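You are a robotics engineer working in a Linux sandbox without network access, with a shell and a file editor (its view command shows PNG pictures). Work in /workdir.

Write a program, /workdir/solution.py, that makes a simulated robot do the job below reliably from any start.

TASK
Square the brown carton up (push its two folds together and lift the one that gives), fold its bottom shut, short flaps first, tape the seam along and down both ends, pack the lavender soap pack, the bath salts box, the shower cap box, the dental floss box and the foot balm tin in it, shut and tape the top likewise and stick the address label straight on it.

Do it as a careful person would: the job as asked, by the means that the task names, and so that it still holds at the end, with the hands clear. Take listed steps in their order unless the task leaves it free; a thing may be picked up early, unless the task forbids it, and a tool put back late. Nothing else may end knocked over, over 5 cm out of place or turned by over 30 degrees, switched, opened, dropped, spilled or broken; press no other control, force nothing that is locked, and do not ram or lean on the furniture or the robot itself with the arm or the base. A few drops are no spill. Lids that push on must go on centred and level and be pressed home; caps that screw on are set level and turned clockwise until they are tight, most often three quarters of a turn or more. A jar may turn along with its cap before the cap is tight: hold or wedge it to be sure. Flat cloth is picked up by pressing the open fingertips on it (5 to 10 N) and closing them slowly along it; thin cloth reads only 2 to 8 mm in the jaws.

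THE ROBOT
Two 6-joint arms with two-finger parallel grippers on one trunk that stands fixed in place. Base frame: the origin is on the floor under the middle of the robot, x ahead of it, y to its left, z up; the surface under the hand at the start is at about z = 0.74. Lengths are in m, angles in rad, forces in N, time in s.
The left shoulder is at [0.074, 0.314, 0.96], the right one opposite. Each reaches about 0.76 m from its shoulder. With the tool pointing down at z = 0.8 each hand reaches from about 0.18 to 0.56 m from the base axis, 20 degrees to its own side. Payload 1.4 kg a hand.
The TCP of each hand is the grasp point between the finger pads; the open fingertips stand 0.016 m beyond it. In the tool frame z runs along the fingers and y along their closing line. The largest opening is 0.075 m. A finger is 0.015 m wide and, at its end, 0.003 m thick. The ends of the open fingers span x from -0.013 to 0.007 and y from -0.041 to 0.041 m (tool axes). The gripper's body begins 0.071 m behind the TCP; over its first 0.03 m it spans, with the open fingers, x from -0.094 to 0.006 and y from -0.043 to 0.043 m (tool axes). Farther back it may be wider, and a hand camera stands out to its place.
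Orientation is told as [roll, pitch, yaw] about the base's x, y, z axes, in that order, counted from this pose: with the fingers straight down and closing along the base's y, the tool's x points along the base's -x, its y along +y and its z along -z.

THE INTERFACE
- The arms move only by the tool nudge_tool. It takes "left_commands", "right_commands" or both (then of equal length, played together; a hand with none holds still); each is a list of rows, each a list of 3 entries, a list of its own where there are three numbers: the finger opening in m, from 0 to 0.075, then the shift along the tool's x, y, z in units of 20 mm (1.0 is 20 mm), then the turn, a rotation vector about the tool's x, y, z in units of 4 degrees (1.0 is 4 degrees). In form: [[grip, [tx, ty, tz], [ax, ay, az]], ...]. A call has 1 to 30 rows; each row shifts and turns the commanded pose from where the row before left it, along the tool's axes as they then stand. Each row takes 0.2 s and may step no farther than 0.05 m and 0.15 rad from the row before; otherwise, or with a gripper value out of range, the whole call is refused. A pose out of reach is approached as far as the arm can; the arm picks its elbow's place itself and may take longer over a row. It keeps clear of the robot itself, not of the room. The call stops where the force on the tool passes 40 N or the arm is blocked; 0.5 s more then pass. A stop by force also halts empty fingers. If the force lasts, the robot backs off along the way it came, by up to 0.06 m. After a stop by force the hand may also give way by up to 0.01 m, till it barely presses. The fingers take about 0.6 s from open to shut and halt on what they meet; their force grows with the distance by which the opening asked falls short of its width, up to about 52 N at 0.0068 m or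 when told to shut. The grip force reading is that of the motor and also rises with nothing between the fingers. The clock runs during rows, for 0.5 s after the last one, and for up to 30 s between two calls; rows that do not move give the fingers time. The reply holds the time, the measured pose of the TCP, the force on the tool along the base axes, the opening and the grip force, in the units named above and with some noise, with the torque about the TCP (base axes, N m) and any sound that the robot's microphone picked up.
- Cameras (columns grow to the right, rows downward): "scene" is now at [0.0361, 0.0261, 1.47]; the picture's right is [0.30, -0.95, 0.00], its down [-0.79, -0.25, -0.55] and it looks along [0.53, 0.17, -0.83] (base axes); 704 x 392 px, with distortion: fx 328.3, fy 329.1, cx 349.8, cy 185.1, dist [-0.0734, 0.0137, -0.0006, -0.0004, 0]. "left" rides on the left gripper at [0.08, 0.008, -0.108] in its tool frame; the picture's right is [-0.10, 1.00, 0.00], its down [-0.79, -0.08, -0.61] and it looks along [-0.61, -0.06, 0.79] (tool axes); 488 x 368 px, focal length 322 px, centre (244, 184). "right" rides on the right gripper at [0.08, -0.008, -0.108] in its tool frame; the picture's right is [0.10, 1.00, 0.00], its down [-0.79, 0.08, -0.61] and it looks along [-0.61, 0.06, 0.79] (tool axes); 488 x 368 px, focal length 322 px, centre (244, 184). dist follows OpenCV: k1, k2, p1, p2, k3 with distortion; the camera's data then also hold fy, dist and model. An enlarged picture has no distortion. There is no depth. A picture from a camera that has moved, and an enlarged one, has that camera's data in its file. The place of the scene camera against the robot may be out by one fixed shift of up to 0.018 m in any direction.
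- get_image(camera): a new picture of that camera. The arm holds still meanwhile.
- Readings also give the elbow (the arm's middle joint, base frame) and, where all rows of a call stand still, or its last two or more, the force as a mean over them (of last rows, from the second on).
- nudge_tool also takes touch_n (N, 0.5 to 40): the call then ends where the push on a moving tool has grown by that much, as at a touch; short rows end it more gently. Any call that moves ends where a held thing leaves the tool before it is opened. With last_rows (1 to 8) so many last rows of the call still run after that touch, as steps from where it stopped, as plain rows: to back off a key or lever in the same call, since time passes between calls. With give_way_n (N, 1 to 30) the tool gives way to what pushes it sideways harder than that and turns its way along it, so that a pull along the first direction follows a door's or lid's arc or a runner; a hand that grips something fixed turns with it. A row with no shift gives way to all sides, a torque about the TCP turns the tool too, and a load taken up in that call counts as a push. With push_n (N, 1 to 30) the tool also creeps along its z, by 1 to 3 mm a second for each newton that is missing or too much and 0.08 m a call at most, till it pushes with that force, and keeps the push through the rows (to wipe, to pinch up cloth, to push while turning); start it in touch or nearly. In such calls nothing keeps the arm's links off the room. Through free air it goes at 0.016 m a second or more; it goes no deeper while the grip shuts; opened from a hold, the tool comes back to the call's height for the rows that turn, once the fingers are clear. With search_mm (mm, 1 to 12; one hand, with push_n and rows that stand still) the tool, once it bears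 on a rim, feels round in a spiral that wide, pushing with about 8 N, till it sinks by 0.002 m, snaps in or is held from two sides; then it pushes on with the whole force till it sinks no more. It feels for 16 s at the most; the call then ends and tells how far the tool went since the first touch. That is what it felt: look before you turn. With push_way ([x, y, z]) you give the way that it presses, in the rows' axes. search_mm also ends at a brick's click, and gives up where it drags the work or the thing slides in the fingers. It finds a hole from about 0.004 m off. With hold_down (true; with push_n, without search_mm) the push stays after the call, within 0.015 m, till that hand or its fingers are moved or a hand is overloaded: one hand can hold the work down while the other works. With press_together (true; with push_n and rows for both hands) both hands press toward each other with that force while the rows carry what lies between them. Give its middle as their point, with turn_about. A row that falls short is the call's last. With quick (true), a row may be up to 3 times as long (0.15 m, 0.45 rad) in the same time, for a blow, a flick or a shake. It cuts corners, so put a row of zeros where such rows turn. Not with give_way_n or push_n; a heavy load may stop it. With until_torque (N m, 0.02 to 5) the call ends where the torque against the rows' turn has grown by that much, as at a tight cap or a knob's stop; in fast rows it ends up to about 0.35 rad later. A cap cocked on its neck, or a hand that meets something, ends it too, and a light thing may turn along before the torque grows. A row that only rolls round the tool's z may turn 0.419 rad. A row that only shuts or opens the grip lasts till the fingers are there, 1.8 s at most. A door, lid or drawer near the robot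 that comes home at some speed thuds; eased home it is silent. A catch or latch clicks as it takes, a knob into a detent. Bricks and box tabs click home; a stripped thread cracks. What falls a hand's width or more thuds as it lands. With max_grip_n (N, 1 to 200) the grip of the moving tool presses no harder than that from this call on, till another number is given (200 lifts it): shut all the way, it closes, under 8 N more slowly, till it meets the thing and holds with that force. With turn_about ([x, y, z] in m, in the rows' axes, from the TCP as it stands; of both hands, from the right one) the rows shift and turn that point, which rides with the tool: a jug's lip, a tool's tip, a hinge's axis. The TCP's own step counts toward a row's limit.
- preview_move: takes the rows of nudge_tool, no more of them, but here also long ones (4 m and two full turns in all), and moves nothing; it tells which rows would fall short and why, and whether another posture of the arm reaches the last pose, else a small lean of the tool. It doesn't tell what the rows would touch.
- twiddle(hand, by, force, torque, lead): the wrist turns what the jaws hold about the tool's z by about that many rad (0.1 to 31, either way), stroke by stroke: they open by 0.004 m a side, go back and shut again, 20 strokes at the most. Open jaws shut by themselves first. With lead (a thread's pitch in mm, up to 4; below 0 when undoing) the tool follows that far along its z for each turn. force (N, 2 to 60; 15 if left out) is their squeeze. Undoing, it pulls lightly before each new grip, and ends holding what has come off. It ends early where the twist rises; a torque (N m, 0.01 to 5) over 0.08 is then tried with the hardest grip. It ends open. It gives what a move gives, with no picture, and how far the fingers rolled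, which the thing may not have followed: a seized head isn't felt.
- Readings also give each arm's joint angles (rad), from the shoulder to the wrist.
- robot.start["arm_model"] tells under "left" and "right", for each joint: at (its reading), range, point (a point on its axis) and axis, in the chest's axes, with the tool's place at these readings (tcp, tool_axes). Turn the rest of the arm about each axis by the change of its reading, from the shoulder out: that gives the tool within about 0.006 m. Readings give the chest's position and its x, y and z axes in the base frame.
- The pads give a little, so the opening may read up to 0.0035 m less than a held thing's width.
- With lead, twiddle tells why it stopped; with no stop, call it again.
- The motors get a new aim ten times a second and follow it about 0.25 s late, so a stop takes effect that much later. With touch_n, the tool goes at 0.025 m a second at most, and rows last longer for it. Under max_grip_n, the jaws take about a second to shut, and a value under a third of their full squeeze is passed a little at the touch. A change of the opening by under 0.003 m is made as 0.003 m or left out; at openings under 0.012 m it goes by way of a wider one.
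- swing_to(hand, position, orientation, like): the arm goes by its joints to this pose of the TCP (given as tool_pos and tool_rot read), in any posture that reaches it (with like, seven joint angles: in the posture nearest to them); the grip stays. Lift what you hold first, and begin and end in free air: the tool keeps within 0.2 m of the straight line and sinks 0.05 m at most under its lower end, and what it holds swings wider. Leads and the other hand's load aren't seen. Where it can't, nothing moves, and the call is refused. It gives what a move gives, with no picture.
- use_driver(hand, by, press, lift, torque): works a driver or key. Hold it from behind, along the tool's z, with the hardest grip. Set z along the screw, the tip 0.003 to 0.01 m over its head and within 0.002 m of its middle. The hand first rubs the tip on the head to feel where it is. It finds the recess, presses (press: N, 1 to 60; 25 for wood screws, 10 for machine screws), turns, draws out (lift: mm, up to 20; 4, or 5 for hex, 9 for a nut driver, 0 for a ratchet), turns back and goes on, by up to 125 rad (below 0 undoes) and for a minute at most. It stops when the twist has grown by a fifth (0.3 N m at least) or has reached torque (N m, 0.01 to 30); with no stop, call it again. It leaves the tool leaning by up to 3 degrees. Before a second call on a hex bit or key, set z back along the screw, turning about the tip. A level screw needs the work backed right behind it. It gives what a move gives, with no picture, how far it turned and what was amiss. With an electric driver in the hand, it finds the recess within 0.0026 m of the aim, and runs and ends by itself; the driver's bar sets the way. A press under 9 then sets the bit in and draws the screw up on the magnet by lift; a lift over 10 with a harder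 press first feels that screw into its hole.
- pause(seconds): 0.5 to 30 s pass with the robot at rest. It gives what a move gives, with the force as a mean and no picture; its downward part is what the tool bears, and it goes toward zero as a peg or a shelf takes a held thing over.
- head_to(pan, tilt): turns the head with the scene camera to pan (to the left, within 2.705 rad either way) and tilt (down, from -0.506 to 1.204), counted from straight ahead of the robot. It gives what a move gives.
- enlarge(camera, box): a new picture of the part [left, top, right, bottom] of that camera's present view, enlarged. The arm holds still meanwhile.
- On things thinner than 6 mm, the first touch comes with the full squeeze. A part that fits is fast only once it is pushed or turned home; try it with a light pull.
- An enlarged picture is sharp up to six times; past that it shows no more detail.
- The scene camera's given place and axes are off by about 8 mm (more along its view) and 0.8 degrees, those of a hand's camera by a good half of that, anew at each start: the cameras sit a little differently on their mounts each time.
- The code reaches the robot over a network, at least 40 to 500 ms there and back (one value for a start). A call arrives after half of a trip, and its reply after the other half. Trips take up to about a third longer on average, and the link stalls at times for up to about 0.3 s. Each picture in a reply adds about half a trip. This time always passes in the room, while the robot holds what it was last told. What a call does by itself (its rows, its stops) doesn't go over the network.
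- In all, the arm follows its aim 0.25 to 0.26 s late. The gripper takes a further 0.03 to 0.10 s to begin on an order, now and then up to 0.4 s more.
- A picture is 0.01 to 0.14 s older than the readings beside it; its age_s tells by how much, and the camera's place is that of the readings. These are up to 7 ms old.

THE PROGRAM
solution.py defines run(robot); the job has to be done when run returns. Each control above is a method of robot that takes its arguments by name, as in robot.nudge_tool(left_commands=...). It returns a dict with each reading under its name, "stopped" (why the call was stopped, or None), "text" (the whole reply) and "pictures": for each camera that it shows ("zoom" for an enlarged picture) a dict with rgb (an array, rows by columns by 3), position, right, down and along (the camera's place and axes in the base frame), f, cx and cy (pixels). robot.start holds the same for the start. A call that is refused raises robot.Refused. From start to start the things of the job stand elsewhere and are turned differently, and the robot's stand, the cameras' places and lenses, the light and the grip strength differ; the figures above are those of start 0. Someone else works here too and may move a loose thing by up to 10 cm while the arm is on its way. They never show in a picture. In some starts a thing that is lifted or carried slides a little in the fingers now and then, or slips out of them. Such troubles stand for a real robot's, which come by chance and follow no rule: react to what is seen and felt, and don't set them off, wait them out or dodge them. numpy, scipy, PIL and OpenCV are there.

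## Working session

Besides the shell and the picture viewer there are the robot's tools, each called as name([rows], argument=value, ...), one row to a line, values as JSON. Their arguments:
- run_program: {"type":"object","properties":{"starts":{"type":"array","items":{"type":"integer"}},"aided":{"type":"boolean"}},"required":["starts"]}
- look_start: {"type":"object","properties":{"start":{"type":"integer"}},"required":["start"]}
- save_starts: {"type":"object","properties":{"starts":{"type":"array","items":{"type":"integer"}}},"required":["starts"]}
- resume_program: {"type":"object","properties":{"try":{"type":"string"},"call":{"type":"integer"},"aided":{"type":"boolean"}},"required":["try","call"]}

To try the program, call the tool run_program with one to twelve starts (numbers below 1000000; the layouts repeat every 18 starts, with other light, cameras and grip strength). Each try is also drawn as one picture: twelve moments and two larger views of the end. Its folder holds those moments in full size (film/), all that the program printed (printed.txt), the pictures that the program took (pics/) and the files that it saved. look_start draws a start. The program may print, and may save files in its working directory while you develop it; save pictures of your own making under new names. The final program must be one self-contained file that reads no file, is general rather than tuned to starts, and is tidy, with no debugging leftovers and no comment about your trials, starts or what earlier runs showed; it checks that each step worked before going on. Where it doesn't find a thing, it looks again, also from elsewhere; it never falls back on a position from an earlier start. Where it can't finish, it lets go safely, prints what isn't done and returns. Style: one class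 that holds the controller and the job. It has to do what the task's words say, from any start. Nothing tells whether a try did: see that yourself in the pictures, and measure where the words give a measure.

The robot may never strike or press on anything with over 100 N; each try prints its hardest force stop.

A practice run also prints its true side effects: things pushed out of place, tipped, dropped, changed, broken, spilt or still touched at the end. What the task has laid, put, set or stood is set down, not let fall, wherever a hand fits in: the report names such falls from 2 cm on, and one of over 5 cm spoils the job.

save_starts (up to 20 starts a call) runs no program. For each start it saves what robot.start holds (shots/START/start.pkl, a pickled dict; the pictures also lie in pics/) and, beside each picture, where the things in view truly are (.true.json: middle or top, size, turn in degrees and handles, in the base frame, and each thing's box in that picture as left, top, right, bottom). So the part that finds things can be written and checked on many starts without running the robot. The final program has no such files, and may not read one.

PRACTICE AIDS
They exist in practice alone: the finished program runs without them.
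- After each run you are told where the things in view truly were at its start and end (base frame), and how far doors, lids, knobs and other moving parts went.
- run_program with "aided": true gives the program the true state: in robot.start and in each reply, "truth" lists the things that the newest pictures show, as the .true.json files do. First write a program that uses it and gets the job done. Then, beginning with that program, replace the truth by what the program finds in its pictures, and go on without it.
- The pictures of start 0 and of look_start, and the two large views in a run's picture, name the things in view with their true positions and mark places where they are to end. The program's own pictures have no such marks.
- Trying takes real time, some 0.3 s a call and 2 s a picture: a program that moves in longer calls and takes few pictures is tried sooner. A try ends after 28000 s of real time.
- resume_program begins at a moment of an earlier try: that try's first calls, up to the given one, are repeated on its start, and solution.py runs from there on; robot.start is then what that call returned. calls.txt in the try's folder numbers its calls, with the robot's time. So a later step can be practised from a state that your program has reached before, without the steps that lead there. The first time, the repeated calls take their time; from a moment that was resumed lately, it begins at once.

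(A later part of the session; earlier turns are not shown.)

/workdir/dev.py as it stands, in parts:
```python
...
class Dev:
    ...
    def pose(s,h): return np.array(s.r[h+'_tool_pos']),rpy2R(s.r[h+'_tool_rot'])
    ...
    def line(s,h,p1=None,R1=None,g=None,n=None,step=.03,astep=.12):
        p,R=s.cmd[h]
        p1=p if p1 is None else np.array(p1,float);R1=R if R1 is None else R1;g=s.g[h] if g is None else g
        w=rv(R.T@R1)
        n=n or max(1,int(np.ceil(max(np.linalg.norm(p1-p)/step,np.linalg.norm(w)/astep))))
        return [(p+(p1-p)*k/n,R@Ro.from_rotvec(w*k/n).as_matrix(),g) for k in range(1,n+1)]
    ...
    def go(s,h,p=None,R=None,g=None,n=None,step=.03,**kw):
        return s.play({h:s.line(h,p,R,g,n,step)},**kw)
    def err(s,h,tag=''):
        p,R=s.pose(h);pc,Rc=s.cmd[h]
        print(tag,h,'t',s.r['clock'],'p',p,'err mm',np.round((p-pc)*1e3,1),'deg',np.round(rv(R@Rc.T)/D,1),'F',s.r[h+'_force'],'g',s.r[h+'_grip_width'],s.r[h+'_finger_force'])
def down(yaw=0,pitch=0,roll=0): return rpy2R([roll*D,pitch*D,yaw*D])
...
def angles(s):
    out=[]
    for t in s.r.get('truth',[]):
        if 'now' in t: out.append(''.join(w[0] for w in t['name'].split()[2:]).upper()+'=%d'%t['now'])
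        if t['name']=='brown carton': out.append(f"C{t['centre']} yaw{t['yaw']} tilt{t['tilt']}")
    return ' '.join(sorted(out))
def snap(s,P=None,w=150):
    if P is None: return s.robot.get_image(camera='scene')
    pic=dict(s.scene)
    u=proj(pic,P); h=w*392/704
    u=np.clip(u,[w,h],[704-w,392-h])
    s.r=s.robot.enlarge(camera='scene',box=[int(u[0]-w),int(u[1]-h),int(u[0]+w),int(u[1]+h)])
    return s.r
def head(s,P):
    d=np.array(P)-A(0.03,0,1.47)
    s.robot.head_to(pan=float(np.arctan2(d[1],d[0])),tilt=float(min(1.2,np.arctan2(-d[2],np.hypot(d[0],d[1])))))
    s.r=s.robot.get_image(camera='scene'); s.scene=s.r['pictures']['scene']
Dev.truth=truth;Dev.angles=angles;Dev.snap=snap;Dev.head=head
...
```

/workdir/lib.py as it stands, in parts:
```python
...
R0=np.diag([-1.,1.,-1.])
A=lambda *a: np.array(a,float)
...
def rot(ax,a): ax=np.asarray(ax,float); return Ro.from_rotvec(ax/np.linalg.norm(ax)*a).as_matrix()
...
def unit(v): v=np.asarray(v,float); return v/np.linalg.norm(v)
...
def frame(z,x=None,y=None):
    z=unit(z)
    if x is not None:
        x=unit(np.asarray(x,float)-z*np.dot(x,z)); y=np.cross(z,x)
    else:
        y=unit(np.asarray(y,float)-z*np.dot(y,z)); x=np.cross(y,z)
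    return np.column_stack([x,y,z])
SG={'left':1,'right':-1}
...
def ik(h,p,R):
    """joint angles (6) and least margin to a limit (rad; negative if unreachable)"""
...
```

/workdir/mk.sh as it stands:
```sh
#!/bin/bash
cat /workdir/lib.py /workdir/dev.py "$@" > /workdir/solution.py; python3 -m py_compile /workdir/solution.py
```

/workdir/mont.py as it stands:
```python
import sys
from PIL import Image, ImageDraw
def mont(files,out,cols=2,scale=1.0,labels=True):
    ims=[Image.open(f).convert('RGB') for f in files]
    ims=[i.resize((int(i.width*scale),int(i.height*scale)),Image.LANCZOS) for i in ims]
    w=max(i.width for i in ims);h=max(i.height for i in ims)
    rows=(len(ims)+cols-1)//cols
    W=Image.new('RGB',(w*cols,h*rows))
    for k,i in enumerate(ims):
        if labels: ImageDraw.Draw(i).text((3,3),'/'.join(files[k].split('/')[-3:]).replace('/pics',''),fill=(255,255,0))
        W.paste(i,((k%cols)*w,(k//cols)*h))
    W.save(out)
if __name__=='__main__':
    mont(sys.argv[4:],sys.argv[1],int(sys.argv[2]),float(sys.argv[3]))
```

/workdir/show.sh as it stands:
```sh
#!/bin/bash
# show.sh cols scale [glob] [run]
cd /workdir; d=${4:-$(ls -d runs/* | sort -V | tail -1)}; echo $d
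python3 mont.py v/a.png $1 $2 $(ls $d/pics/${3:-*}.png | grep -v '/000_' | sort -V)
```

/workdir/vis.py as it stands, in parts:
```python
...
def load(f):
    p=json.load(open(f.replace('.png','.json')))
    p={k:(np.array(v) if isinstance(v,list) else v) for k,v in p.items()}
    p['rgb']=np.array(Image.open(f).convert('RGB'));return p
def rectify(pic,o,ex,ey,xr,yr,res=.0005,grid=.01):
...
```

```bash
cd /workdir; ./show.sh 3 0.8; head -c 4000 runs/006*/printed.txt | grep -v -e ^left_ -e ^chest
```

```text
runs/006_start9
 right t 4.4 p [ 0.2621 -0.3312  0.773 ] err mm [ 2.1 -1.2  3. ] deg [-0.7 -0.6 -0. ] F [0.2, -0.6, 1.2] g 0.0 32.5
0.76 right t 5.3 p [ 0.2623 -0.3311  0.763 ] err mm [ 2.3 -1.1  3. ] deg [-0.7 -0.6 -0. ] F [-0.1, 0.1, 1.8] g 0.0 32.9
0.755 right t 6.2 p [ 0.2613 -0.3312  0.7576] err mm [ 1.3 -1.2  2.6] deg [-0.6 -0.4 -0.1] F [-2.1, 0.3, 3.0] g 0.0 32.4
0.75 right t 7.2 p [ 0.2607 -0.3309  0.7556] err mm [ 0.7 -0.9  5.6] deg [-0.6 -0.2 -0. ] F [-2.0, -0.9, 7.1] g 0.0 33.2
0.745 right t 8.1 p [ 0.2608 -0.3308  0.7552] err mm [ 0.8 -0.8 10.2] deg [-0.6 -0.2 -0. ] F [-1.9, 0.8, 14.1] g 0.0 32.7
0.74 right t 9.1 p [ 0.2607 -0.3309  0.7549] err mm [ 0.7 -0.9 14.9] deg [-0.6 -0.1 -0. ] F [-3.7, 0.3, 17.0] g 0.0 33.3
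0.735 right t 10.1 p [ 0.2607 -0.3309  0.7549] err mm [ 0.7 -0.9 19.9] deg [-0.6 -0.1 -0. ] F [-1.7, 0.9, 15.6] g 0.0 32.8
0.73 right t 11.0 p [ 0.2607 -0.3309  0.7549] err mm [ 0.7 -0.9 24.9] deg [-0.6 -0.1 -0. ] F [-2.5, 0.2, 16.0] g 0.0 32.9
zero right t 11.9 p [ 0.2607 -0.3309  0.7549] err mm [ 0.7 -0.9 24.9] deg [-0.6 -0.1 -0. ] F [-3.2, 0.2, 15.9] g 0.0 32.7
up5 right t 12.9 p [ 0.2608 -0.3312  0.7556] err mm [ 0.8 -1.2 20.6] deg [-0.6 -0.1 -0.1] F [-1.6, 1.3, 9.7] g 0.0 33.0
up right t 14.0 p [ 0.2556 -0.3308  0.7894] err mm [-4.4 -0.8  9.4] deg [-0.5  0.9 -0.1] F [-0.1, -0.3, -3.1] g 0.0 32.9
STOPPED stopped in row 2 (right hand): the force on the tool changed by as much as was asked; the commanded pose now lies on the row's line, as far along as the tool got
touch right t 16.8 p [ 0.2624 -0.3308  0.7565] err mm [ 2.4 -0.8 26.5] deg [-0.6 -0.3  0.1] F [-0.2, -1.8, 2.0] g 0.0 33.1
clock: 16.8
right_tool_pos: [0.2624, -0.3308, 0.7565]
right_tool_rot: [-0.01, -0.005, 0.001]
right_force: [-0.2, -1.8, 2.0]
right_moment: [0.02, 0.06, -0.07]
right_grip_width: 0.0
right_finger_force: 33.1
right_joint angles: [-0.117, 0.346, 0.0, 2.461, 0.33, 1.581, -0.119]
right_elbow: [0.1689, -0.313, 1.2078]
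right joints allow a turn about the tool's z of: [2.269, -2.094]
head pan, tilt: [-0.106, 1.084]
stopped in row 2 (right hand): the force on the tool changed by as much as was asked; the commanded pose now lies on the row's line, as far along as the tool got
up right t 17.9 p [ 0.2561 -0.3306  0.8018] err mm [-6.3  0.2 -4.7] deg [ 0.1  1.1 -0.2] F [0.1, 0.6, -3.6] g 0.0 33.1
STOPPED swing stopped (left hand): the arm was blocked (forearm on something outside); the commanded pose is now the measured one
STOPPED stopped in row 4 (left hand): the arm was blocked; the commanded pose is now the measured one
 left t 22.0 p [0.3771 0.1867 0.9114] err mm [-22.3  60.7 159.1] deg [22.1 -4.   2.1] F [0.7, -1.3, -0.4] g 0.0 36.0
 right t 22.0 p [ 0.3696 -0.3021  0.8137] err mm [-0.5 -8.5 61.4] deg [-0.8  0.2  0.5] F [2.1, -1.4, -0.8] g 0.0 32.4
 left t 24.3 p [0.3778 0.1689 0.9094] err mm [-20.2  62.9 157.1] deg [21.7 -4.7  2.1] F [-0.3, 0.9, 1.9] g 0.0 35.3
 right t 24.3 p [ 0.3709 -0.2802  0.8131] err mm [ -0.9 -11.5  60.8] deg [-1.2  0.6  0.6] F [4.1, -1.6, -1.0] g 0.0 33.1
BBF=0 BTF=0 BW=178 C[0.39, -0.009, 0.742] yaw-94.0 tilt0 FBF=0 LBF=0 LTF=0 LW=2
 left t 26.9 p [0.3776 0.1689 0.9092] err mm [-20.4  62.9 156.9] deg [21.7 -4.7  2.1] F [-0.1, 0.6, 1.4] g 0.0 35.1
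 right t 26.9 p [ 0.3703 -0.2762  0.8338] err mm [ -1.8 -11.6  57.6] deg [-1.3  0.3  0.6] F [4.2, -1.5, -2.9] g 0.0 33.1
10 BBF=0 BTF=0 BW=178 C[0.39, -0.009, 0.742] yaw-94.0 tilt0 LBF=0 LW=2 RTF=0 RW=2
 left t 29.3 p [0.3775 0.1688 0.9091] err mm [-20.5  62.8 156.8] deg [21.7 -4.6  2. ] F [0.3, 0.9, 1.3] g 0.0 35.7
 right t 29.3 p [ 0.3708 -0.2617  0.8647] err mm [ -2.3 -10.7  55.4] deg [-1.5  0.
```

View /workdir/v/a.png

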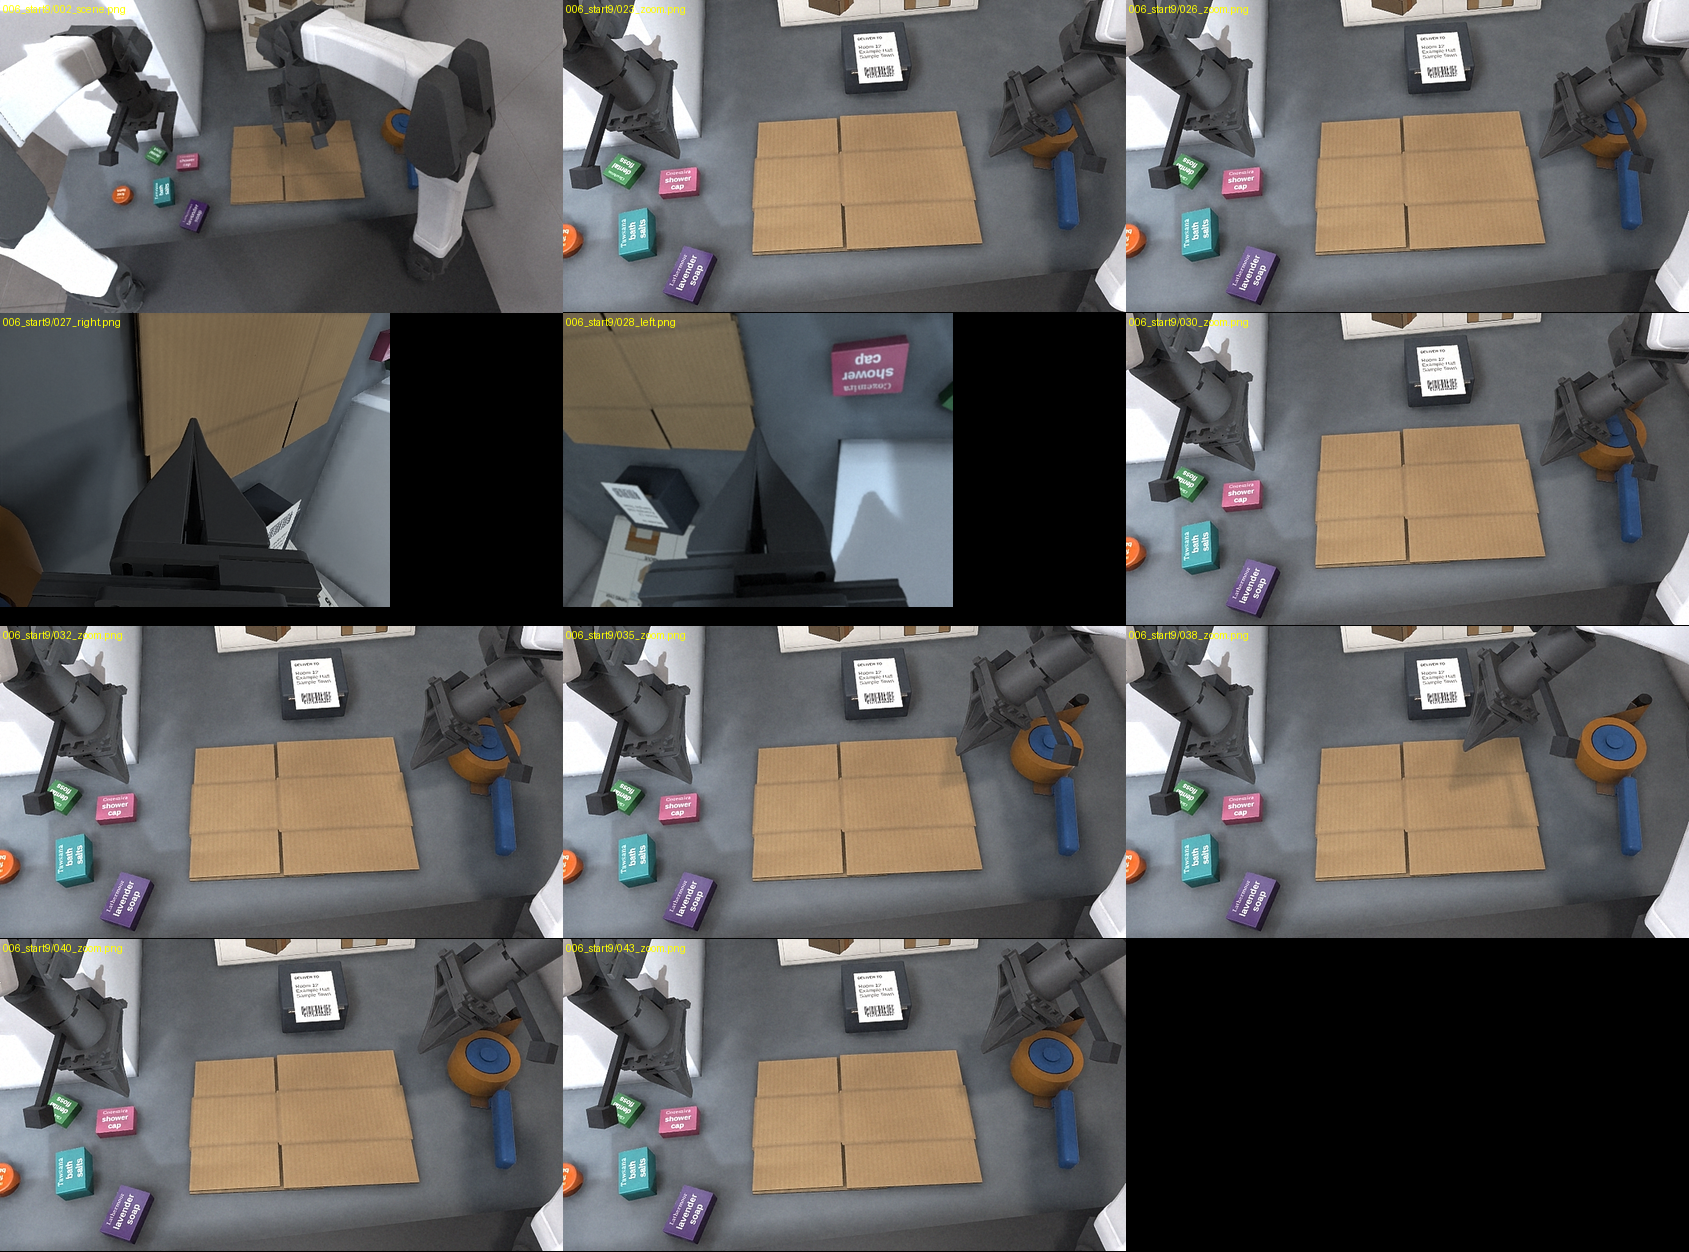

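```bash
cd /workdir; cat >> dev.py <<'E'
_play2=Dev.play
def play(s,paths,**kw):
    r=_play2(s,paths,**kw)
    for h in SG:
        p,R=s.pose(h);pc,Rc=s.cmd[h]
        if r['stopped'] and h in paths: s.cmd[h]=(p,R)
        elif np.linalg.norm(pc-p)>.012: s.cmd[h]=(p+unit(pc-p)*.012,Rc)
    return r
Dev.play=play
_swing=Dev.swing
def swing(s,h,p,R):
    _swing(s,h,p,R)
    if s.r['stopped']: s.cmd[h]=s.pose(h)
Dev.swing=swing
tip=lambda P,R:P-R[:,2]*.016
def lean(az,tilt,spin=0):
    "fingers lean toward azimuth az by tilt from straight down; camera on the near side"
    return rot(Z,az*D)@rot(Y,-tilt*D)@R0@rot(Z,-spin*D)
E
cat > e.py <<'E'
def run(robot):
    s=Dev(robot)
    C=A(.426,.039,.74);a=-92*D;u=A(np.cos(a),np.sin(a),0);v=np.cross(Z,u)
    s.head(C+u*.03+Z*.05)
    s.g={'left':0,'right':0}
    RL=lean(-50,40,50);RR=lean(75,40,-75)
    s.swing('left',tip(C-u*.135+Z*.08,RL),RL)
    s.swing('right',tip(C+u*.285+Z*.08,RR),RR)
    s.play({'left':s.line('left',tip(C-u*.125+Z*.0,RL),step=.01),'right':s.line('right',tip(C+u*.275+Z*.0,RR),step=.01)})
    s.err('left');s.err('right');s.snap(C+u*.05+Z*.05,200)
    s.play({'left':s.line('left',tip(C-u*.105+Z*.0,RL),step=.005),'right':s.line('right',tip(C+u*.25+Z*.0,RR),step=.005)})
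    s.err('left');s.err('right');s.snap(C+u*.05+Z*.05,200);print(s.angles())
    robot.get_image(camera='right');robot.get_image(camera='left')
    th=0
    for t1 in (10,25,50,90):
        path=[]
        for t in np.arange(th+2.5,t1+.1,2.5):
            r=np.interp(t,[0,25,90],[.14,.135,.125])
            path.append((tip(C+u*(.11+r*np.cos(t*D))+Z*r*np.sin(t*D),RR),RR,0))
        th=t1
        s.play({'right':path})
        s.err('left');s.err('right');s.snap(C+u*.05+Z*.05,200);print(t1,s.angles())
    s.go('right',s.cmd['right'][0]+u*.12,step=.01)
    s.snap(C+u*.05+Z*.05,200);print(s.angles())
    robot.pause(seconds=5);s.snap(C+u*.05+Z*.05,200);print(s.angles())
E
./mk.sh e.py
```

```text
(no output)
```

run_program(starts=[7], aided=true)

```text
start 7: the program ran to its end; ended at 27 s after 22 calls; force stops 0; side effects: pc carton is still touched; picture: runs/007_start7/film.png
truly, at the start (base frame, m): brown carton middle [0.426, 0.039, 0.742], turned -92.0 degrees; lavender soap pack middle [0.353, 0.226, 0.754], turned 92.0 degrees; brown carton inside top [0.381, 0.041, 0.818], turned -92.0 degrees; bath salts box middle [0.33, 0.336, 0.759], turned 92.0 degrees; shower cap box middle [0.433, 0.288, 0.751], turned -112.0 degrees; dental floss box middle [0.385, 0.445, 0.75], turned 28.0 degrees; foot balm tin middle [0.248, 0.269, 0.752], turned 164.0 degrees; address label middle [0.635, -0.202, 0.815], turned -69.0 degrees; blue tape gun middle [0.433, -0.408, 0.769], turned -7.0 degrees; brown carton left bottom flap middle [0.342, 0.078, 0.748], turned to 0.0 degrees (shut 90.0, open 0.0); brown carton right bottom flap middle [0.333, -0.142, 0.744], turned to -0.0 degrees (shut 90.0, open 0.0); brown carton left wall middle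 [0.427, 0.074, 0.748], turned to 2.0 degrees (shut 90.0, open 0.0); brown carton front bottom flap middle [0.337, 0.043, 0.742], turned to 0.0 degrees (shut 90.0, open 0.0); brown carton right wall middle [0.418, -0.146, 0.744], turned to 2.0 degrees (shut 90.0, open 0.0); brown carton back bottom flap middle [0.331, -0.107, 0.751], turned to 0.0 degrees (shut 90.0, open 0.0); brown carton back wall middle [0.419, -0.111, 0.751], turned to 178.0 degrees (shut 90.0, open 0.0)
truly, at the end (base frame, m): brown carton middle [0.425, 0.047, 0.742], turned -93.0 degrees; lavender soap pack middle [0.353, 0.226, 0.754], turned 92.0 degrees; brown carton inside top [0.38, 0.049, 0.818], turned -93.0 degrees; bath salts box middle [0.33, 0.336, 0.759], turned 92.0 degrees; shower cap box middle [0.433, 0.288, 0.751], turned -112.0 degrees; dental floss box middle [0.385, 0.445, 0.75], turned 28.0 degrees; foot balm tin middle [0.248, 0.269, 0.752], turned 164.0 degrees; address label middle [0.635, -0.202, 0.815], turned -69.0 degrees; brown carton left wall middle [0.427, 0.082, 0.748], turned to 2.0 degrees (shut 90.0, open 0.0); brown carton left bottom flap middle [0.342, 0.086, 0.748], turned to 0.0 degrees (shut 90.0, open 0.0); brown carton left top flap middle [0.511, 0.078, 0.748], turned to 0.0 degrees (shut 90.0, open 0.0); brown carton right wall middle [0.416, -0.138, 0.744], turned to 2.0 degrees (shut 90.0, open 0.0); brown carton front bottom flap middle [0.336, 0.052, 0.742], turned to 0.0 degrees (shut 90.0, open 0.0); brown carton front top flap middle [0.514, 0.043, 0.742], turned to 0.0 degrees (shut 90.0, open 0.0); brown carton back wall middle [0.418, -0.102, 0.751], turned to 178.0 degrees (shut 90.0, open 0.0); brown carton right top flap middle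 [0.501, -0.141, 0.744], turned to -0.0 degrees (shut 90.0, open 0.0)
truly, parts that move: brown carton left bottom flap turns from 90 (shut) to 0 (open) degrees: 0 at the start, 0 to 0 on the way, 0 at the end; brown carton right bottom flap turns from 90 (shut) to 0 (open) degrees: -0 at the start, -0 to -0 on the way, -0 at the end; brown carton left wall turns from 90 (shut) to 0 (open) degrees: 2 at the start, 2 to 2 on the way, 2 at the end; brown carton front bottom flap turns from 90 (shut) to 0 (open) degrees: 0 at the start, 0 to 0 on the way, 0 at the end; brown carton right wall turns from 90 (shut) to 0 (open) degrees: 2 at the start, 2 to 2 on the way, 2 at the end; brown carton back bottom flap turns from 90 (shut) to 0 (open) degrees: 0 at the start, 0 to 0 on the way, 0 at the end; brown carton back wall turns from 90 (shut) to 0 (open) degrees: 178 at the start, 178 to 178 on the way, 178 at the end; brown carton left top flap turns from 90 (shut) to 0 (open) degrees: 0 at the start, 0 to 0 on the way, 0 at the end
 left t 6.2 p [0.4263 0.1733 0.7583] err mm [2.5 1.5 6. ] deg [ 0.1 -0.6 -0.2] F [-0.4, 2.1, 4.9] g 0.0 39.2
 right t 6.2 p [ 0.4167 -0.2489  0.7558] err mm [ 3.  -3.1  3.5] deg [-0.4 -0.7  0.1] F [1.0, -0.8, 1.0] g 0.0 37.2
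 left t 8.1 p [0.4251 0.1628 0.7586] err mm [ 1.9 10.3  5.9] deg [0.1 0.2 1.2] F [-3.6, 8.1, 8.7] g 0.0 39.4
 right t 8.1 p [ 0.4184 -0.2279  0.7539] err mm [ 3.8 -7.1  1.6] deg [-0.1 -0.3 -0.5] F [1.9, -4.9, 2.9] g 0.0 37.4
BTF=0 BW=178 C[0.426, 0.041, 0.742] yaw-92.0 tilt0 FBF=0 LBF=0 LTF=0 LW=2 RBF=0 RW=2
 left t 9.8 p [0.4251 0.1628 0.7586] err mm [ 1.9 10.3  5.9] deg [0.1 0.2 1.1] F [-4.1, 9.0, 8.8] g 0.0 39.8
 right t 9.8 p [ 0.4157 -0.2188  0.7705] err mm [ 0.9 -2.1 -5.7] deg [-0.2  0.   0.2] F [1.0, 0.2, -3.6] g 0.0 37.3
10 BTF=0 BW=178 C[0.425, 0.048, 0.742] yaw-93.0 tilt0 FBF=0 LBF=0 LTF=0 LW=2 RBF=0 RW=2
 left t 11.7 p [0.4251 0.1627 0.7587] err mm [ 1.9 10.2  6. ] deg [0.1 0.2 1.1] F [-3.1, 9.0, 7.9] g 0.0 39.3
 right t 11.7 p [ 0.4139 -0.2044  0.8033] err mm [-1.3 -1.3 -6. ] deg [0.2 0.3 0.1] F [2.2, -0.8, -1.9] g 0.0 36.6
25 BTF=0 BW=178 C[0.425, 0.048, 0.742] yaw-93.0 tilt0 FBF=0 LBF=0 LTF=0 LW=2 RBF=0 RW=2
 left t 14.4 p [0.4251 0.1627 0.7587] err mm [ 1.9 10.2  6. ] deg [0.1 0.2 1.1] F [-2.5, 6.9, 8.4] g 0.0 38.8
 right t 14.4 p [ 0.4133 -0.167   0.8461] err mm [-3.3 -1.9 -6.6] deg [0.3 0.8 0.2] F [-0.4, -0.7, -1.2] g 0.0 37.1
50 BBF=0 BTF=0 BW=178 C[0.425, 0.047, 0.742] yaw-93.0 tilt0 LBF=0 LTF=0 LW=2 RBF=0 RW=2
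 left t 18.2 p [0.4252 0.1627 0.7587] err mm [ 2.  10.2  6. ] deg [0.1 0.2 1.1] F [-3.6, 7.2, 8.5] g 0.0 39.2
 right t 18.2 p [ 0.4156 -0.0838  0.8761] err mm [-3.9 -2.9 -1.2] deg [0.1 0.7 0.3] F [1.5, -0.5, -0.1] g 0.0 37.6
90 BBF=0 BW=178 C[0.425, 0.047, 0.742] yaw-93.0 tilt0 FBF=0 FTF=0 LBF=0 LTF=0 LW=2 RW=2
BW=178 C[0.425, 0.047, 0.742] yaw-93.0 tilt0 FBF=0 FTF=0 LBF=0 LTF=0 LW=2 RBF=0 RW=2
BW=178 C[0.425, 0.047, 0.742] yaw-93.0 tilt0 FBF=0 FTF=0 LBF=0 LTF=0 LW=2 RBF=0 RW=2
```

```bash
cd /workdir; ./show.sh 3 0.7; head -c 900 runs/007*/printed.txt
```

```text
runs/007_start7
 left t 6.2 p [0.4263 0.1733 0.7583] err mm [2.5 1.5 6. ] deg [ 0.1 -0.6 -0.2] F [-0.4, 2.1, 4.9] g 0.0 39.2
 right t 6.2 p [ 0.4167 -0.2489  0.7558] err mm [ 3.  -3.1  3.5] deg [-0.4 -0.7  0.1] F [1.0, -0.8, 1.0] g 0.0 37.2
 left t 8.1 p [0.4251 0.1628 0.7586] err mm [ 1.9 10.3  5.9] deg [0.1 0.2 1.2] F [-3.6, 8.1, 8.7] g 0.0 39.4
 right t 8.1 p [ 0.4184 -0.2279  0.7539] err mm [ 3.8 -7.1  1.6] deg [-0.1 -0.3 -0.5] F [1.9, -4.9, 2.9] g 0.0 37.4
BTF=0 BW=178 C[0.426, 0.041, 0.742] yaw-92.0 tilt0 FBF=0 LBF=0 LTF=0 LW=2 RBF=0 RW=2
 left t 9.8 p [0.4251 0.1628 0.7586] err mm [ 1.9 10.3  5.9] deg [0.1 0.2 1.1] F [-4.1, 9.0, 8.8] g 0.0 39.8
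 right t 9.8 p [ 0.4157 -0.2188  0.7705] err mm [ 0.9 -2.1 -5.7] deg [-0.2  0.   0.2] F [1.0, 0.2, -3.6] g 0.0 37.3
10 BTF=0 BW=178 C[0.425, 0.048, 0.742] yaw-93.0 tilt0 FBF=0 LBF=0 LTF=0 LW=2 RBF=0 RW=2
 left t 11.7 p [0.4251 0.1627 0.7587] err mm [ 1.9 1
```

View /workdir/v/a.png

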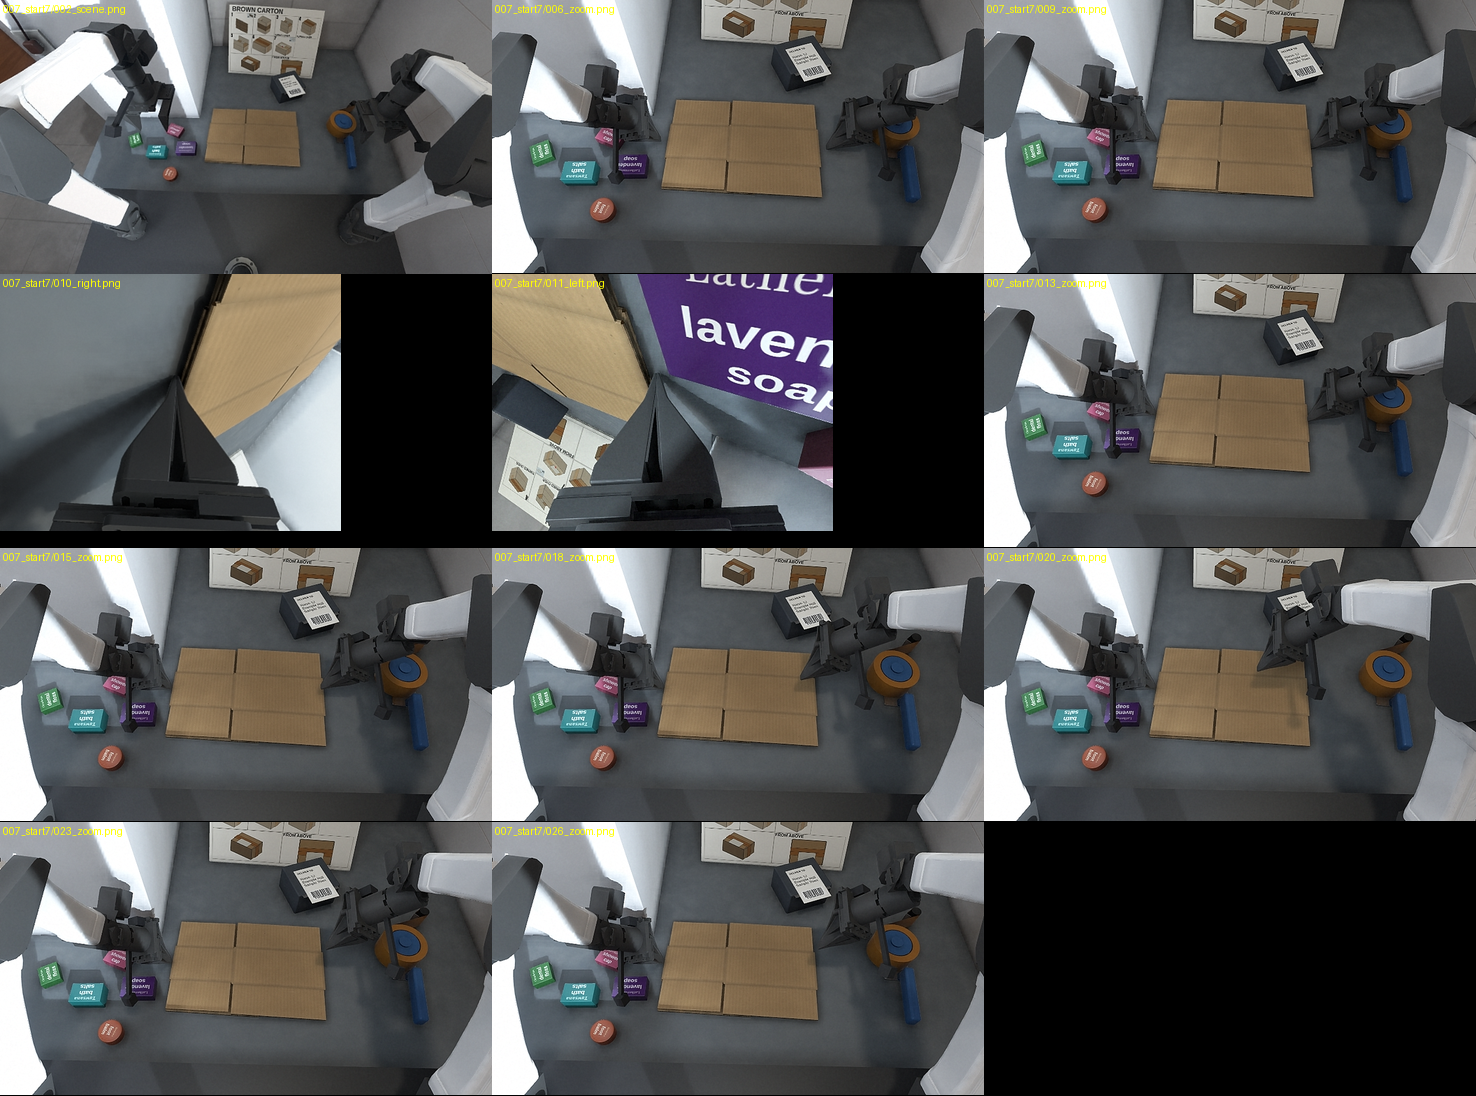

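```bash
cd /workdir; cat > e.py <<'E'
def run(robot):
    s=Dev(robot);h='right'
    P=A(.33,-.02,1.05)
    s.swing('left',A(.2,.45,.95),down(20))
    s.head(P)
    c=s.scene['position'];d=unit(P-c)
    out=[]
    for name,g,kw in [('x',.075,dict(x=-d)),('y',.075,dict(y=d)),('x0',0,dict(x=-d)),('y0',0,dict(y=d)),('-x',0,dict(x=d))]:
        best=None
        for a in np.arange(0,360,10)*D:
            z=rot(d,a)@unit(np.cross(d,Z)); R=frame(z,**kw); p=P+z*.08
            m=ik(h,p,R)[1]
            if best is None or m>best[0]: best=(m,p,R)
        m,p,R=best
        if m<.03: continue
        s.swing(h,p,R);s.go(h,g=g,n=3)
        s.snap(P,190);out.append((name,s.r['pictures']['zoom'],s.pose(h)))
        s.snap(p-R[:,2]*.03,75);out.append((name,s.r['pictures']['zoom'],s.pose(h)))
    pickle.dump(out,open('hand.pkl','wb'))
E
./mk.sh e.py
```

```text
(no output)
```

run_program(starts=[7])

```text
start 7: the program crashed; ended at 6 s after 6 calls; force stops 0; side effects: none; picture: runs/008_start7/film.png
truly, at the start (base frame, m): brown carton middle [0.426, 0.039, 0.742], turned -92.0 degrees; lavender soap pack middle [0.353, 0.226, 0.754], turned 92.0 degrees; brown carton inside top [0.381, 0.041, 0.818], turned -92.0 degrees; bath salts box middle [0.33, 0.336, 0.759], turned 92.0 degrees; shower cap box middle [0.433, 0.288, 0.751], turned -112.0 degrees; dental floss box middle [0.385, 0.445, 0.75], turned 28.0 degrees; foot balm tin middle [0.248, 0.269, 0.752], turned 164.0 degrees; address label middle [0.635, -0.202, 0.815], turned -69.0 degrees; blue tape gun middle [0.433, -0.408, 0.769], turned -7.0 degrees; brown carton left bottom flap middle [0.342, 0.078, 0.748], turned to 0.0 degrees (shut 90.0, open 0.0); brown carton right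 bottom flap middle [0.333, -0.142, 0.744], turned to -0.0 degrees (shut 90.0, open 0.0); brown carton left wall middle [0.427, 0.074, 0.748], turned to 2.0 degrees (shut 90.0, open 0.0); brown carton front bottom flap middle [0.337, 0.043, 0.742], turned to 0.0 degrees (shut 90.0, open 0.0); brown carton right wall middle [0.418, -0.146, 0.744], turned to 2.0 degrees (shut 90.0, open 0.0); brown carton back bottom flap middle [0.331, -0.107, 0.751], turned to 0.0 degrees (shut 90.0, open 0.0); brown carton back wall middle [0.419, -0.111, 0.751], turned to 178.0 degrees (shut 90.0, open 0.0)
truly, at the end (base frame, m): brown carton middle [0.426, 0.039, 0.742], turned -92.0 degrees; lavender soap pack middle [0.353, 0.226, 0.754], turned 92.0 degrees; brown carton inside top [0.381, 0.041, 0.818], turned -92.0 degrees; bath salts box middle [0.33, 0.336, 0.759], turned 92.0 degrees; shower cap box middle [0.433, 0.288, 0.751], turned -112.0 degrees; dental floss box middle [0.385, 0.445, 0.75], turned 28.0 degrees; foot balm tin middle [0.248, 0.269, 0.752], turned 164.0 degrees; address label middle [0.635, -0.202, 0.815], turned -69.0 degrees; brown carton left bottom flap middle [0.342, 0.078, 0.748], turned to 0.0 degrees (shut 90.0, open 0.0); brown carton front bottom flap middle [0.337, 0.043, 0.742], turned to 0.0 degrees (shut 90.0, open 0.0); brown carton left wall middle [0.427, 0.074, 0.748], turned to 2.0 degrees (shut 90.0, open 0.0); brown carton back bottom flap middle [0.331, -0.107, 0.751], turned to 0.0 degrees (shut 90.0, open 0.0); brown carton back wall middle [0.419, -0.111, 0.751], turned to 178.0 degrees (shut 90.0, open 0.0); brown carton left top flap middle [0.512, 0.071, 0.748], turned to 0.0 degrees (shut 90.0, open 0.0); brown carton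 front top flap middle [0.514, 0.035, 0.742], turned to 0.0 degrees (shut 90.0, open 0.0); wall lamp plug middle [0.498, 0.612, 1.122], turned -90.0 degrees
truly, parts that move: brown carton left bottom flap turns from 90 (shut) to 0 (open) degrees: 0 at the start, 0 to 0 on the way, 0 at the end; brown carton right bottom flap turns from 90 (shut) to 0 (open) degrees: -0 at the start, -0 to -0 on the way, -0 at the end; brown carton left wall turns from 90 (shut) to 0 (open) degrees: 2 at the start, 2 to 2 on the way, 2 at the end; brown carton front bottom flap turns from 90 (shut) to 0 (open) degrees: 0 at the start, 0 to 0 on the way, 0 at the end; brown carton right wall turns from 90 (shut) to 0 (open) degrees: 2 at the start, 2 to 2 on the way, 2 at the end; brown carton back bottom flap turns from 90 (shut) to 0 (open) degrees: 0 at the start, 0 to 0 on the way, 0 at the end; brown carton back wall turns from 90 (shut) to 0 (open) degrees: 178 at the start, 178 to 178 on the way, 178 at the end; brown carton back top flap turns from 90 (shut) to 0 (open) degrees: 0 at the start, 0 to 0 on the way, 0 at the end
Traceback (most recent call last):
  File "solution.py", line 183, in run
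    s.snap(P,190);out.append((name,s.r['pictures']['zoom'],s.pose(h)))
                                                           ~~~~~~^^^
  File "solution.py", line 64, in pose
    def pose(s,h): return np.array(s.r[h+'_tool_pos']),rpy2R(s.r[h+'_tool_rot'])
                                   ~~~^^^^^^^^^^^^^^^
KeyError: 'right_tool_pos'
```

```bash
cd /workdir; python3 - <<'E'
exec(open('/workdir/vis.py').read())
out=pickle.load(open(glob.glob('runs/008*/**/hand.pkl',recursive=True)[0],'rb'))
a=[];b=[]
for k,(n,pic,(p,R)) in enumerate(out):
    print(n)
    pic['rgb']=(255*(pic['rgb']/255.)**.6).astype(np.uint8)
    ey=R[:,1] if 'x' in n else R[:,0]
    o=p-(R[:,0]*.02 if 'x' in n else 0)
    if k%2==0: a.append(rectify(pic,o,R[:,2],ey,(-.32,.04),(-.14,.12),.0008))
    else: b.append(rectify(pic,o,R[:,2],ey,(-.11,.025),(-.10,.06),.0003))
w=a[0].shape[1]
Image.fromarray(np.vstack([np.hstack([x[:,:w] for x in a[:4]]),np.hstack([x[:,:w] for x in b[:4]])])).save('v/a.png')
E
```

```text
Traceback (most recent call last):
  File "<stdin>", line 2, in <module>
IndexError: list index out of range
```

View /workdir/v/a.png

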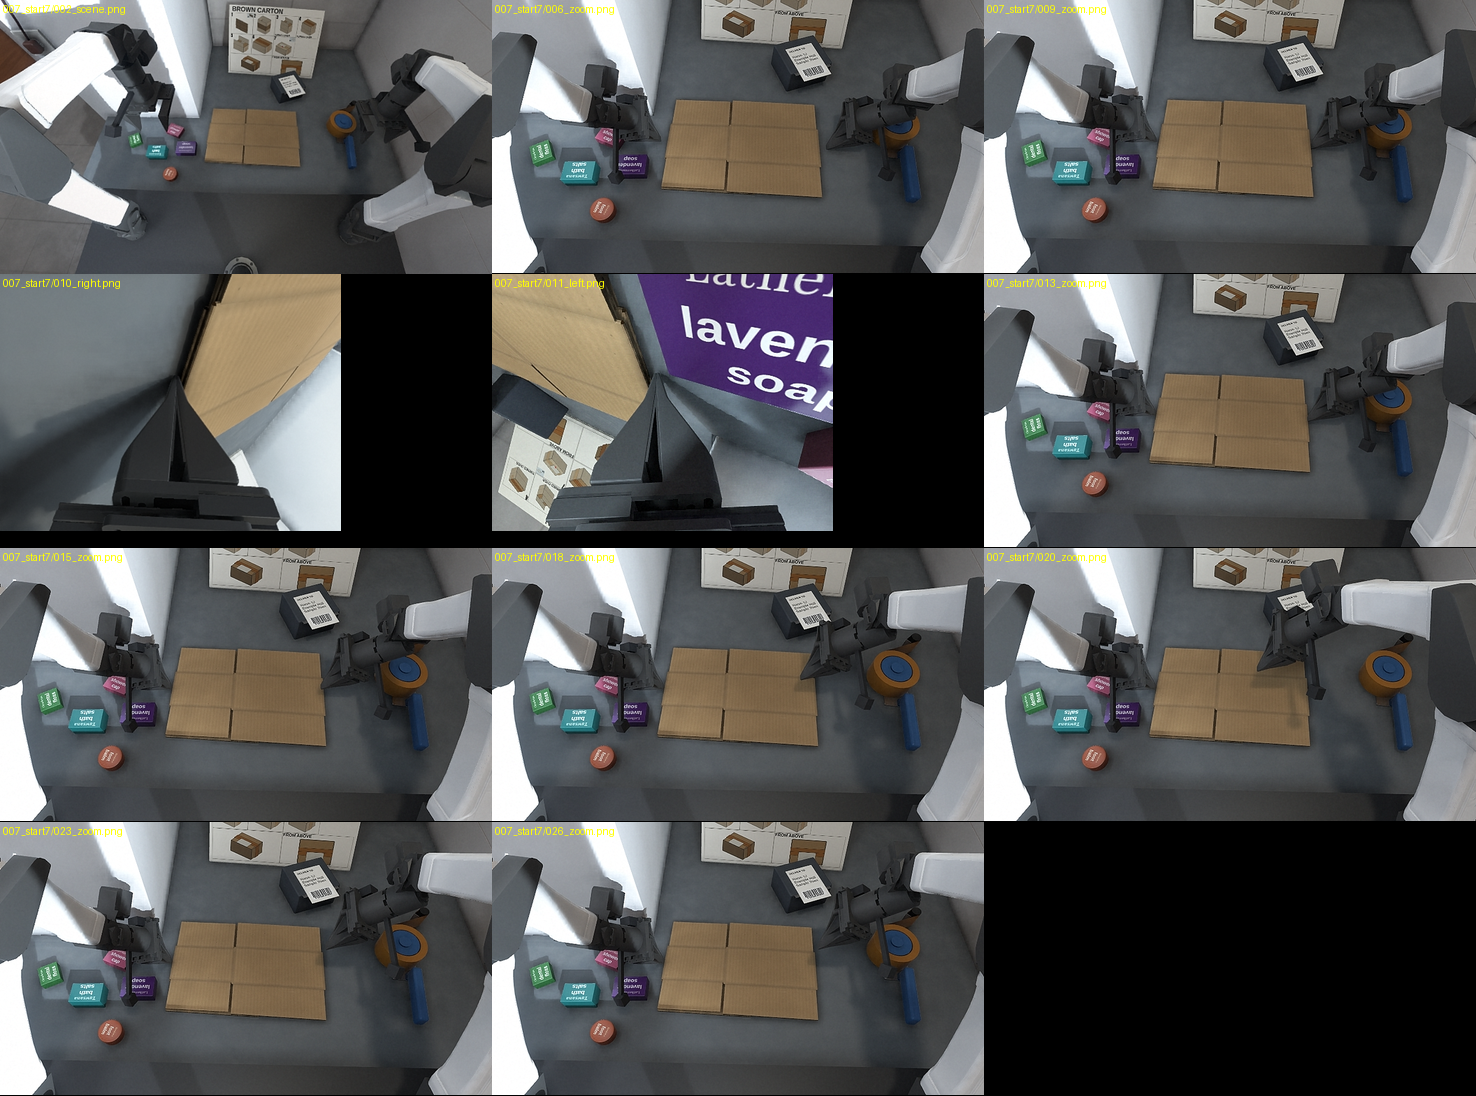

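```bash
cd /workdir; sed -i "s/    s.r=s.robot.enlarge(camera='scene',box=\[int(u\[0\]-w),int(u\[1\]-h),int(u\[0\]+w),int(u\[1\]+h)\])/    s.r={**s.r,**s.robot.enlarge(camera='scene',box=[int(u[0]-w),int(u[1]-h),int(u[0]+w),int(u[1]+h)])}/; s/    s.r=s.robot.get_image(camera='scene'); s.scene/    s.r={**s.r,**s.robot.get_image(camera='scene')}; s.scene/" dev.py; grep -n '\*\*s.r' dev.py | cut -c1-80; ./mk.sh e.py
```

```text
77:    s.r={**s.r,**s.robot.enlarge(camera='scene',box=[int(u[0]-w),int(u[1]-h),
82:    s.r={**s.r,**s.robot.get_image(camera='scene')}; s.scene=s.r['pictures'][
```

run_program(starts=[7], aided=true)

```text
start 7: the program ran to its end; ended at 11 s after 15 calls; force stops 0; side effects: none; picture: runs/009_start7/film.png
truly, at the start (base frame, m): brown carton middle [0.426, 0.039, 0.742], turned -92.0 degrees; lavender soap pack middle [0.353, 0.226, 0.754], turned 92.0 degrees; brown carton inside top [0.381, 0.041, 0.818], turned -92.0 degrees; bath salts box middle [0.33, 0.336, 0.759], turned 92.0 degrees; shower cap box middle [0.433, 0.288, 0.751], turned -112.0 degrees; dental floss box middle [0.385, 0.445, 0.75], turned 28.0 degrees; foot balm tin middle [0.248, 0.269, 0.752], turned 164.0 degrees; address label middle [0.635, -0.202, 0.815], turned -69.0 degrees; blue tape gun middle [0.433, -0.408, 0.769], turned -7.0 degrees; brown carton left bottom flap middle [0.342, 0.078, 0.748], turned to 0.0 degrees (shut 90.0, open 0.0); brown carton right bottom flap middle [0.333, -0.142, 0.744], turned to -0.0 degrees (shut 90.0, open 0.0); brown carton left wall middle [0.427, 0.074, 0.748], turned to 2.0 degrees (shut 90.0, open 0.0); brown carton front bottom flap middle [0.337, 0.043, 0.742], turned to 0.0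 degrees (shut 90.0, open 0.0); brown carton right wall middle [0.418, -0.146, 0.744], turned to 2.0 degrees (shut 90.0, open 0.0); brown carton back bottom flap middle [0.331, -0.107, 0.751], turned to 0.0 degrees (shut 90.0, open 0.0); brown carton back wall middle [0.419, -0.111, 0.751], turned to 178.0 degrees (shut 90.0, open 0.0)
truly, at the end (base frame, m): brown carton middle [0.426, 0.039, 0.742], turned -92.0 degrees; lavender soap pack middle [0.353, 0.226, 0.754], turned 92.0 degrees; brown carton inside top [0.381, 0.041, 0.818], turned -92.0 degrees; bath salts box middle [0.33, 0.336, 0.759], turned 92.0 degrees; shower cap box middle [0.433, 0.288, 0.751], turned -112.0 degrees; dental floss box middle [0.385, 0.445, 0.75], turned 28.0 degrees; foot balm tin middle [0.248, 0.269, 0.752], turned 164.0 degrees; address label middle [0.635, -0.202, 0.815], turned -69.0 degrees; brown carton left bottom flap middle [0.342, 0.078, 0.748], turned to 0.0 degrees (shut 90.0, open 0.0); brown carton front bottom flap middle [0.337, 0.043, 0.742], turned to 0.0 degrees (shut 90.0, open 0.0); brown carton left wall middle [0.427, 0.074, 0.748], turned to 2.0 degrees (shut 90.0, open 0.0); brown carton back bottom flap middle [0.331, -0.107, 0.751], turned to 0.0 degrees (shut 90.0, open 0.0); brown carton left top flap middle [0.512, 0.071, 0.748], turned to 0.0 degrees (shut 90.0, open 0.0); brown carton back wall middle [0.419, -0.111, 0.751], turned to 178.0 degrees (shut 90.0, open 0.0); brown carton front top flap middle [0.514, 0.035, 0.742], turned to 0.0 degrees (shut 90.0, open 0.0); brown carton back top flap middle [0.508, -0.114, 0.751], turned to 0.0 degrees (shut 90.0, open 0.0)
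truly, parts that move: brown carton left bottom flap turns from 90 (shut) to 0 (open) degrees: 0 at the start, 0 to 0 on the way, 0 at the end; brown carton right bottom flap turns from 90 (shut) to 0 (open) degrees: -0 at the start, -0 to -0 on the way, -0 at the end; brown carton left wall turns from 90 (shut) to 0 (open) degrees: 2 at the start, 2 to 2 on the way, 2 at the end; brown carton front bottom flap turns from 90 (shut) to 0 (open) degrees: 0 at the start, 0 to 0 on the way, 0 at the end; brown carton right wall turns from 90 (shut) to 0 (open) degrees: 2 at the start, 2 to 2 on the way, 2 at the end; brown carton back bottom flap turns from 90 (shut) to 0 (open) degrees: 0 at the start, 0 to 0 on the way, 0 at the end; brown carton back wall turns from 90 (shut) to 0 (open) degrees: 178 at the start, 178 to 178 on the way, 178 at the end; brown carton back top flap turns from 90 (shut) to 0 (open) degrees: 0 at the start, 0 to 0 on the way, 0 at the end
```

```bash
cd /workdir; python3 - <<'E'
exec(open('/workdir/vis.py').read())
out=pickle.load(open(glob.glob('runs/009*/**/hand.pkl',recursive=True)[0],'rb'))
a=[];b=[]
for k,(n,pic,(p,R)) in enumerate(out):
    print(n)
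    pic['rgb']=(255*(pic['rgb']/255.)**.6).astype(np.uint8)
    ey=R[:,1] if 'x' in n else R[:,0]
    o=p-(R[:,0]*.02 if 'x' in n else 0)
    if k%2==0: a.append(rectify(pic,o,R[:,2],ey,(-.32,.04),(-.14,.12),.0008))
    else: b.append(rectify(pic,o,R[:,2],ey,(-.11,.025),(-.10,.06),.0003))
w=min(a[0].shape[1],b[0].shape[1])
Image.fromarray(np.vstack([np.hstack([x[:,:w] for x in a[:4]]),np.hstack([x[:,:w] for x in b[:4]])])).save('v/b.png')
E
```

```text
x
x
x0
x0
-x
-x
```

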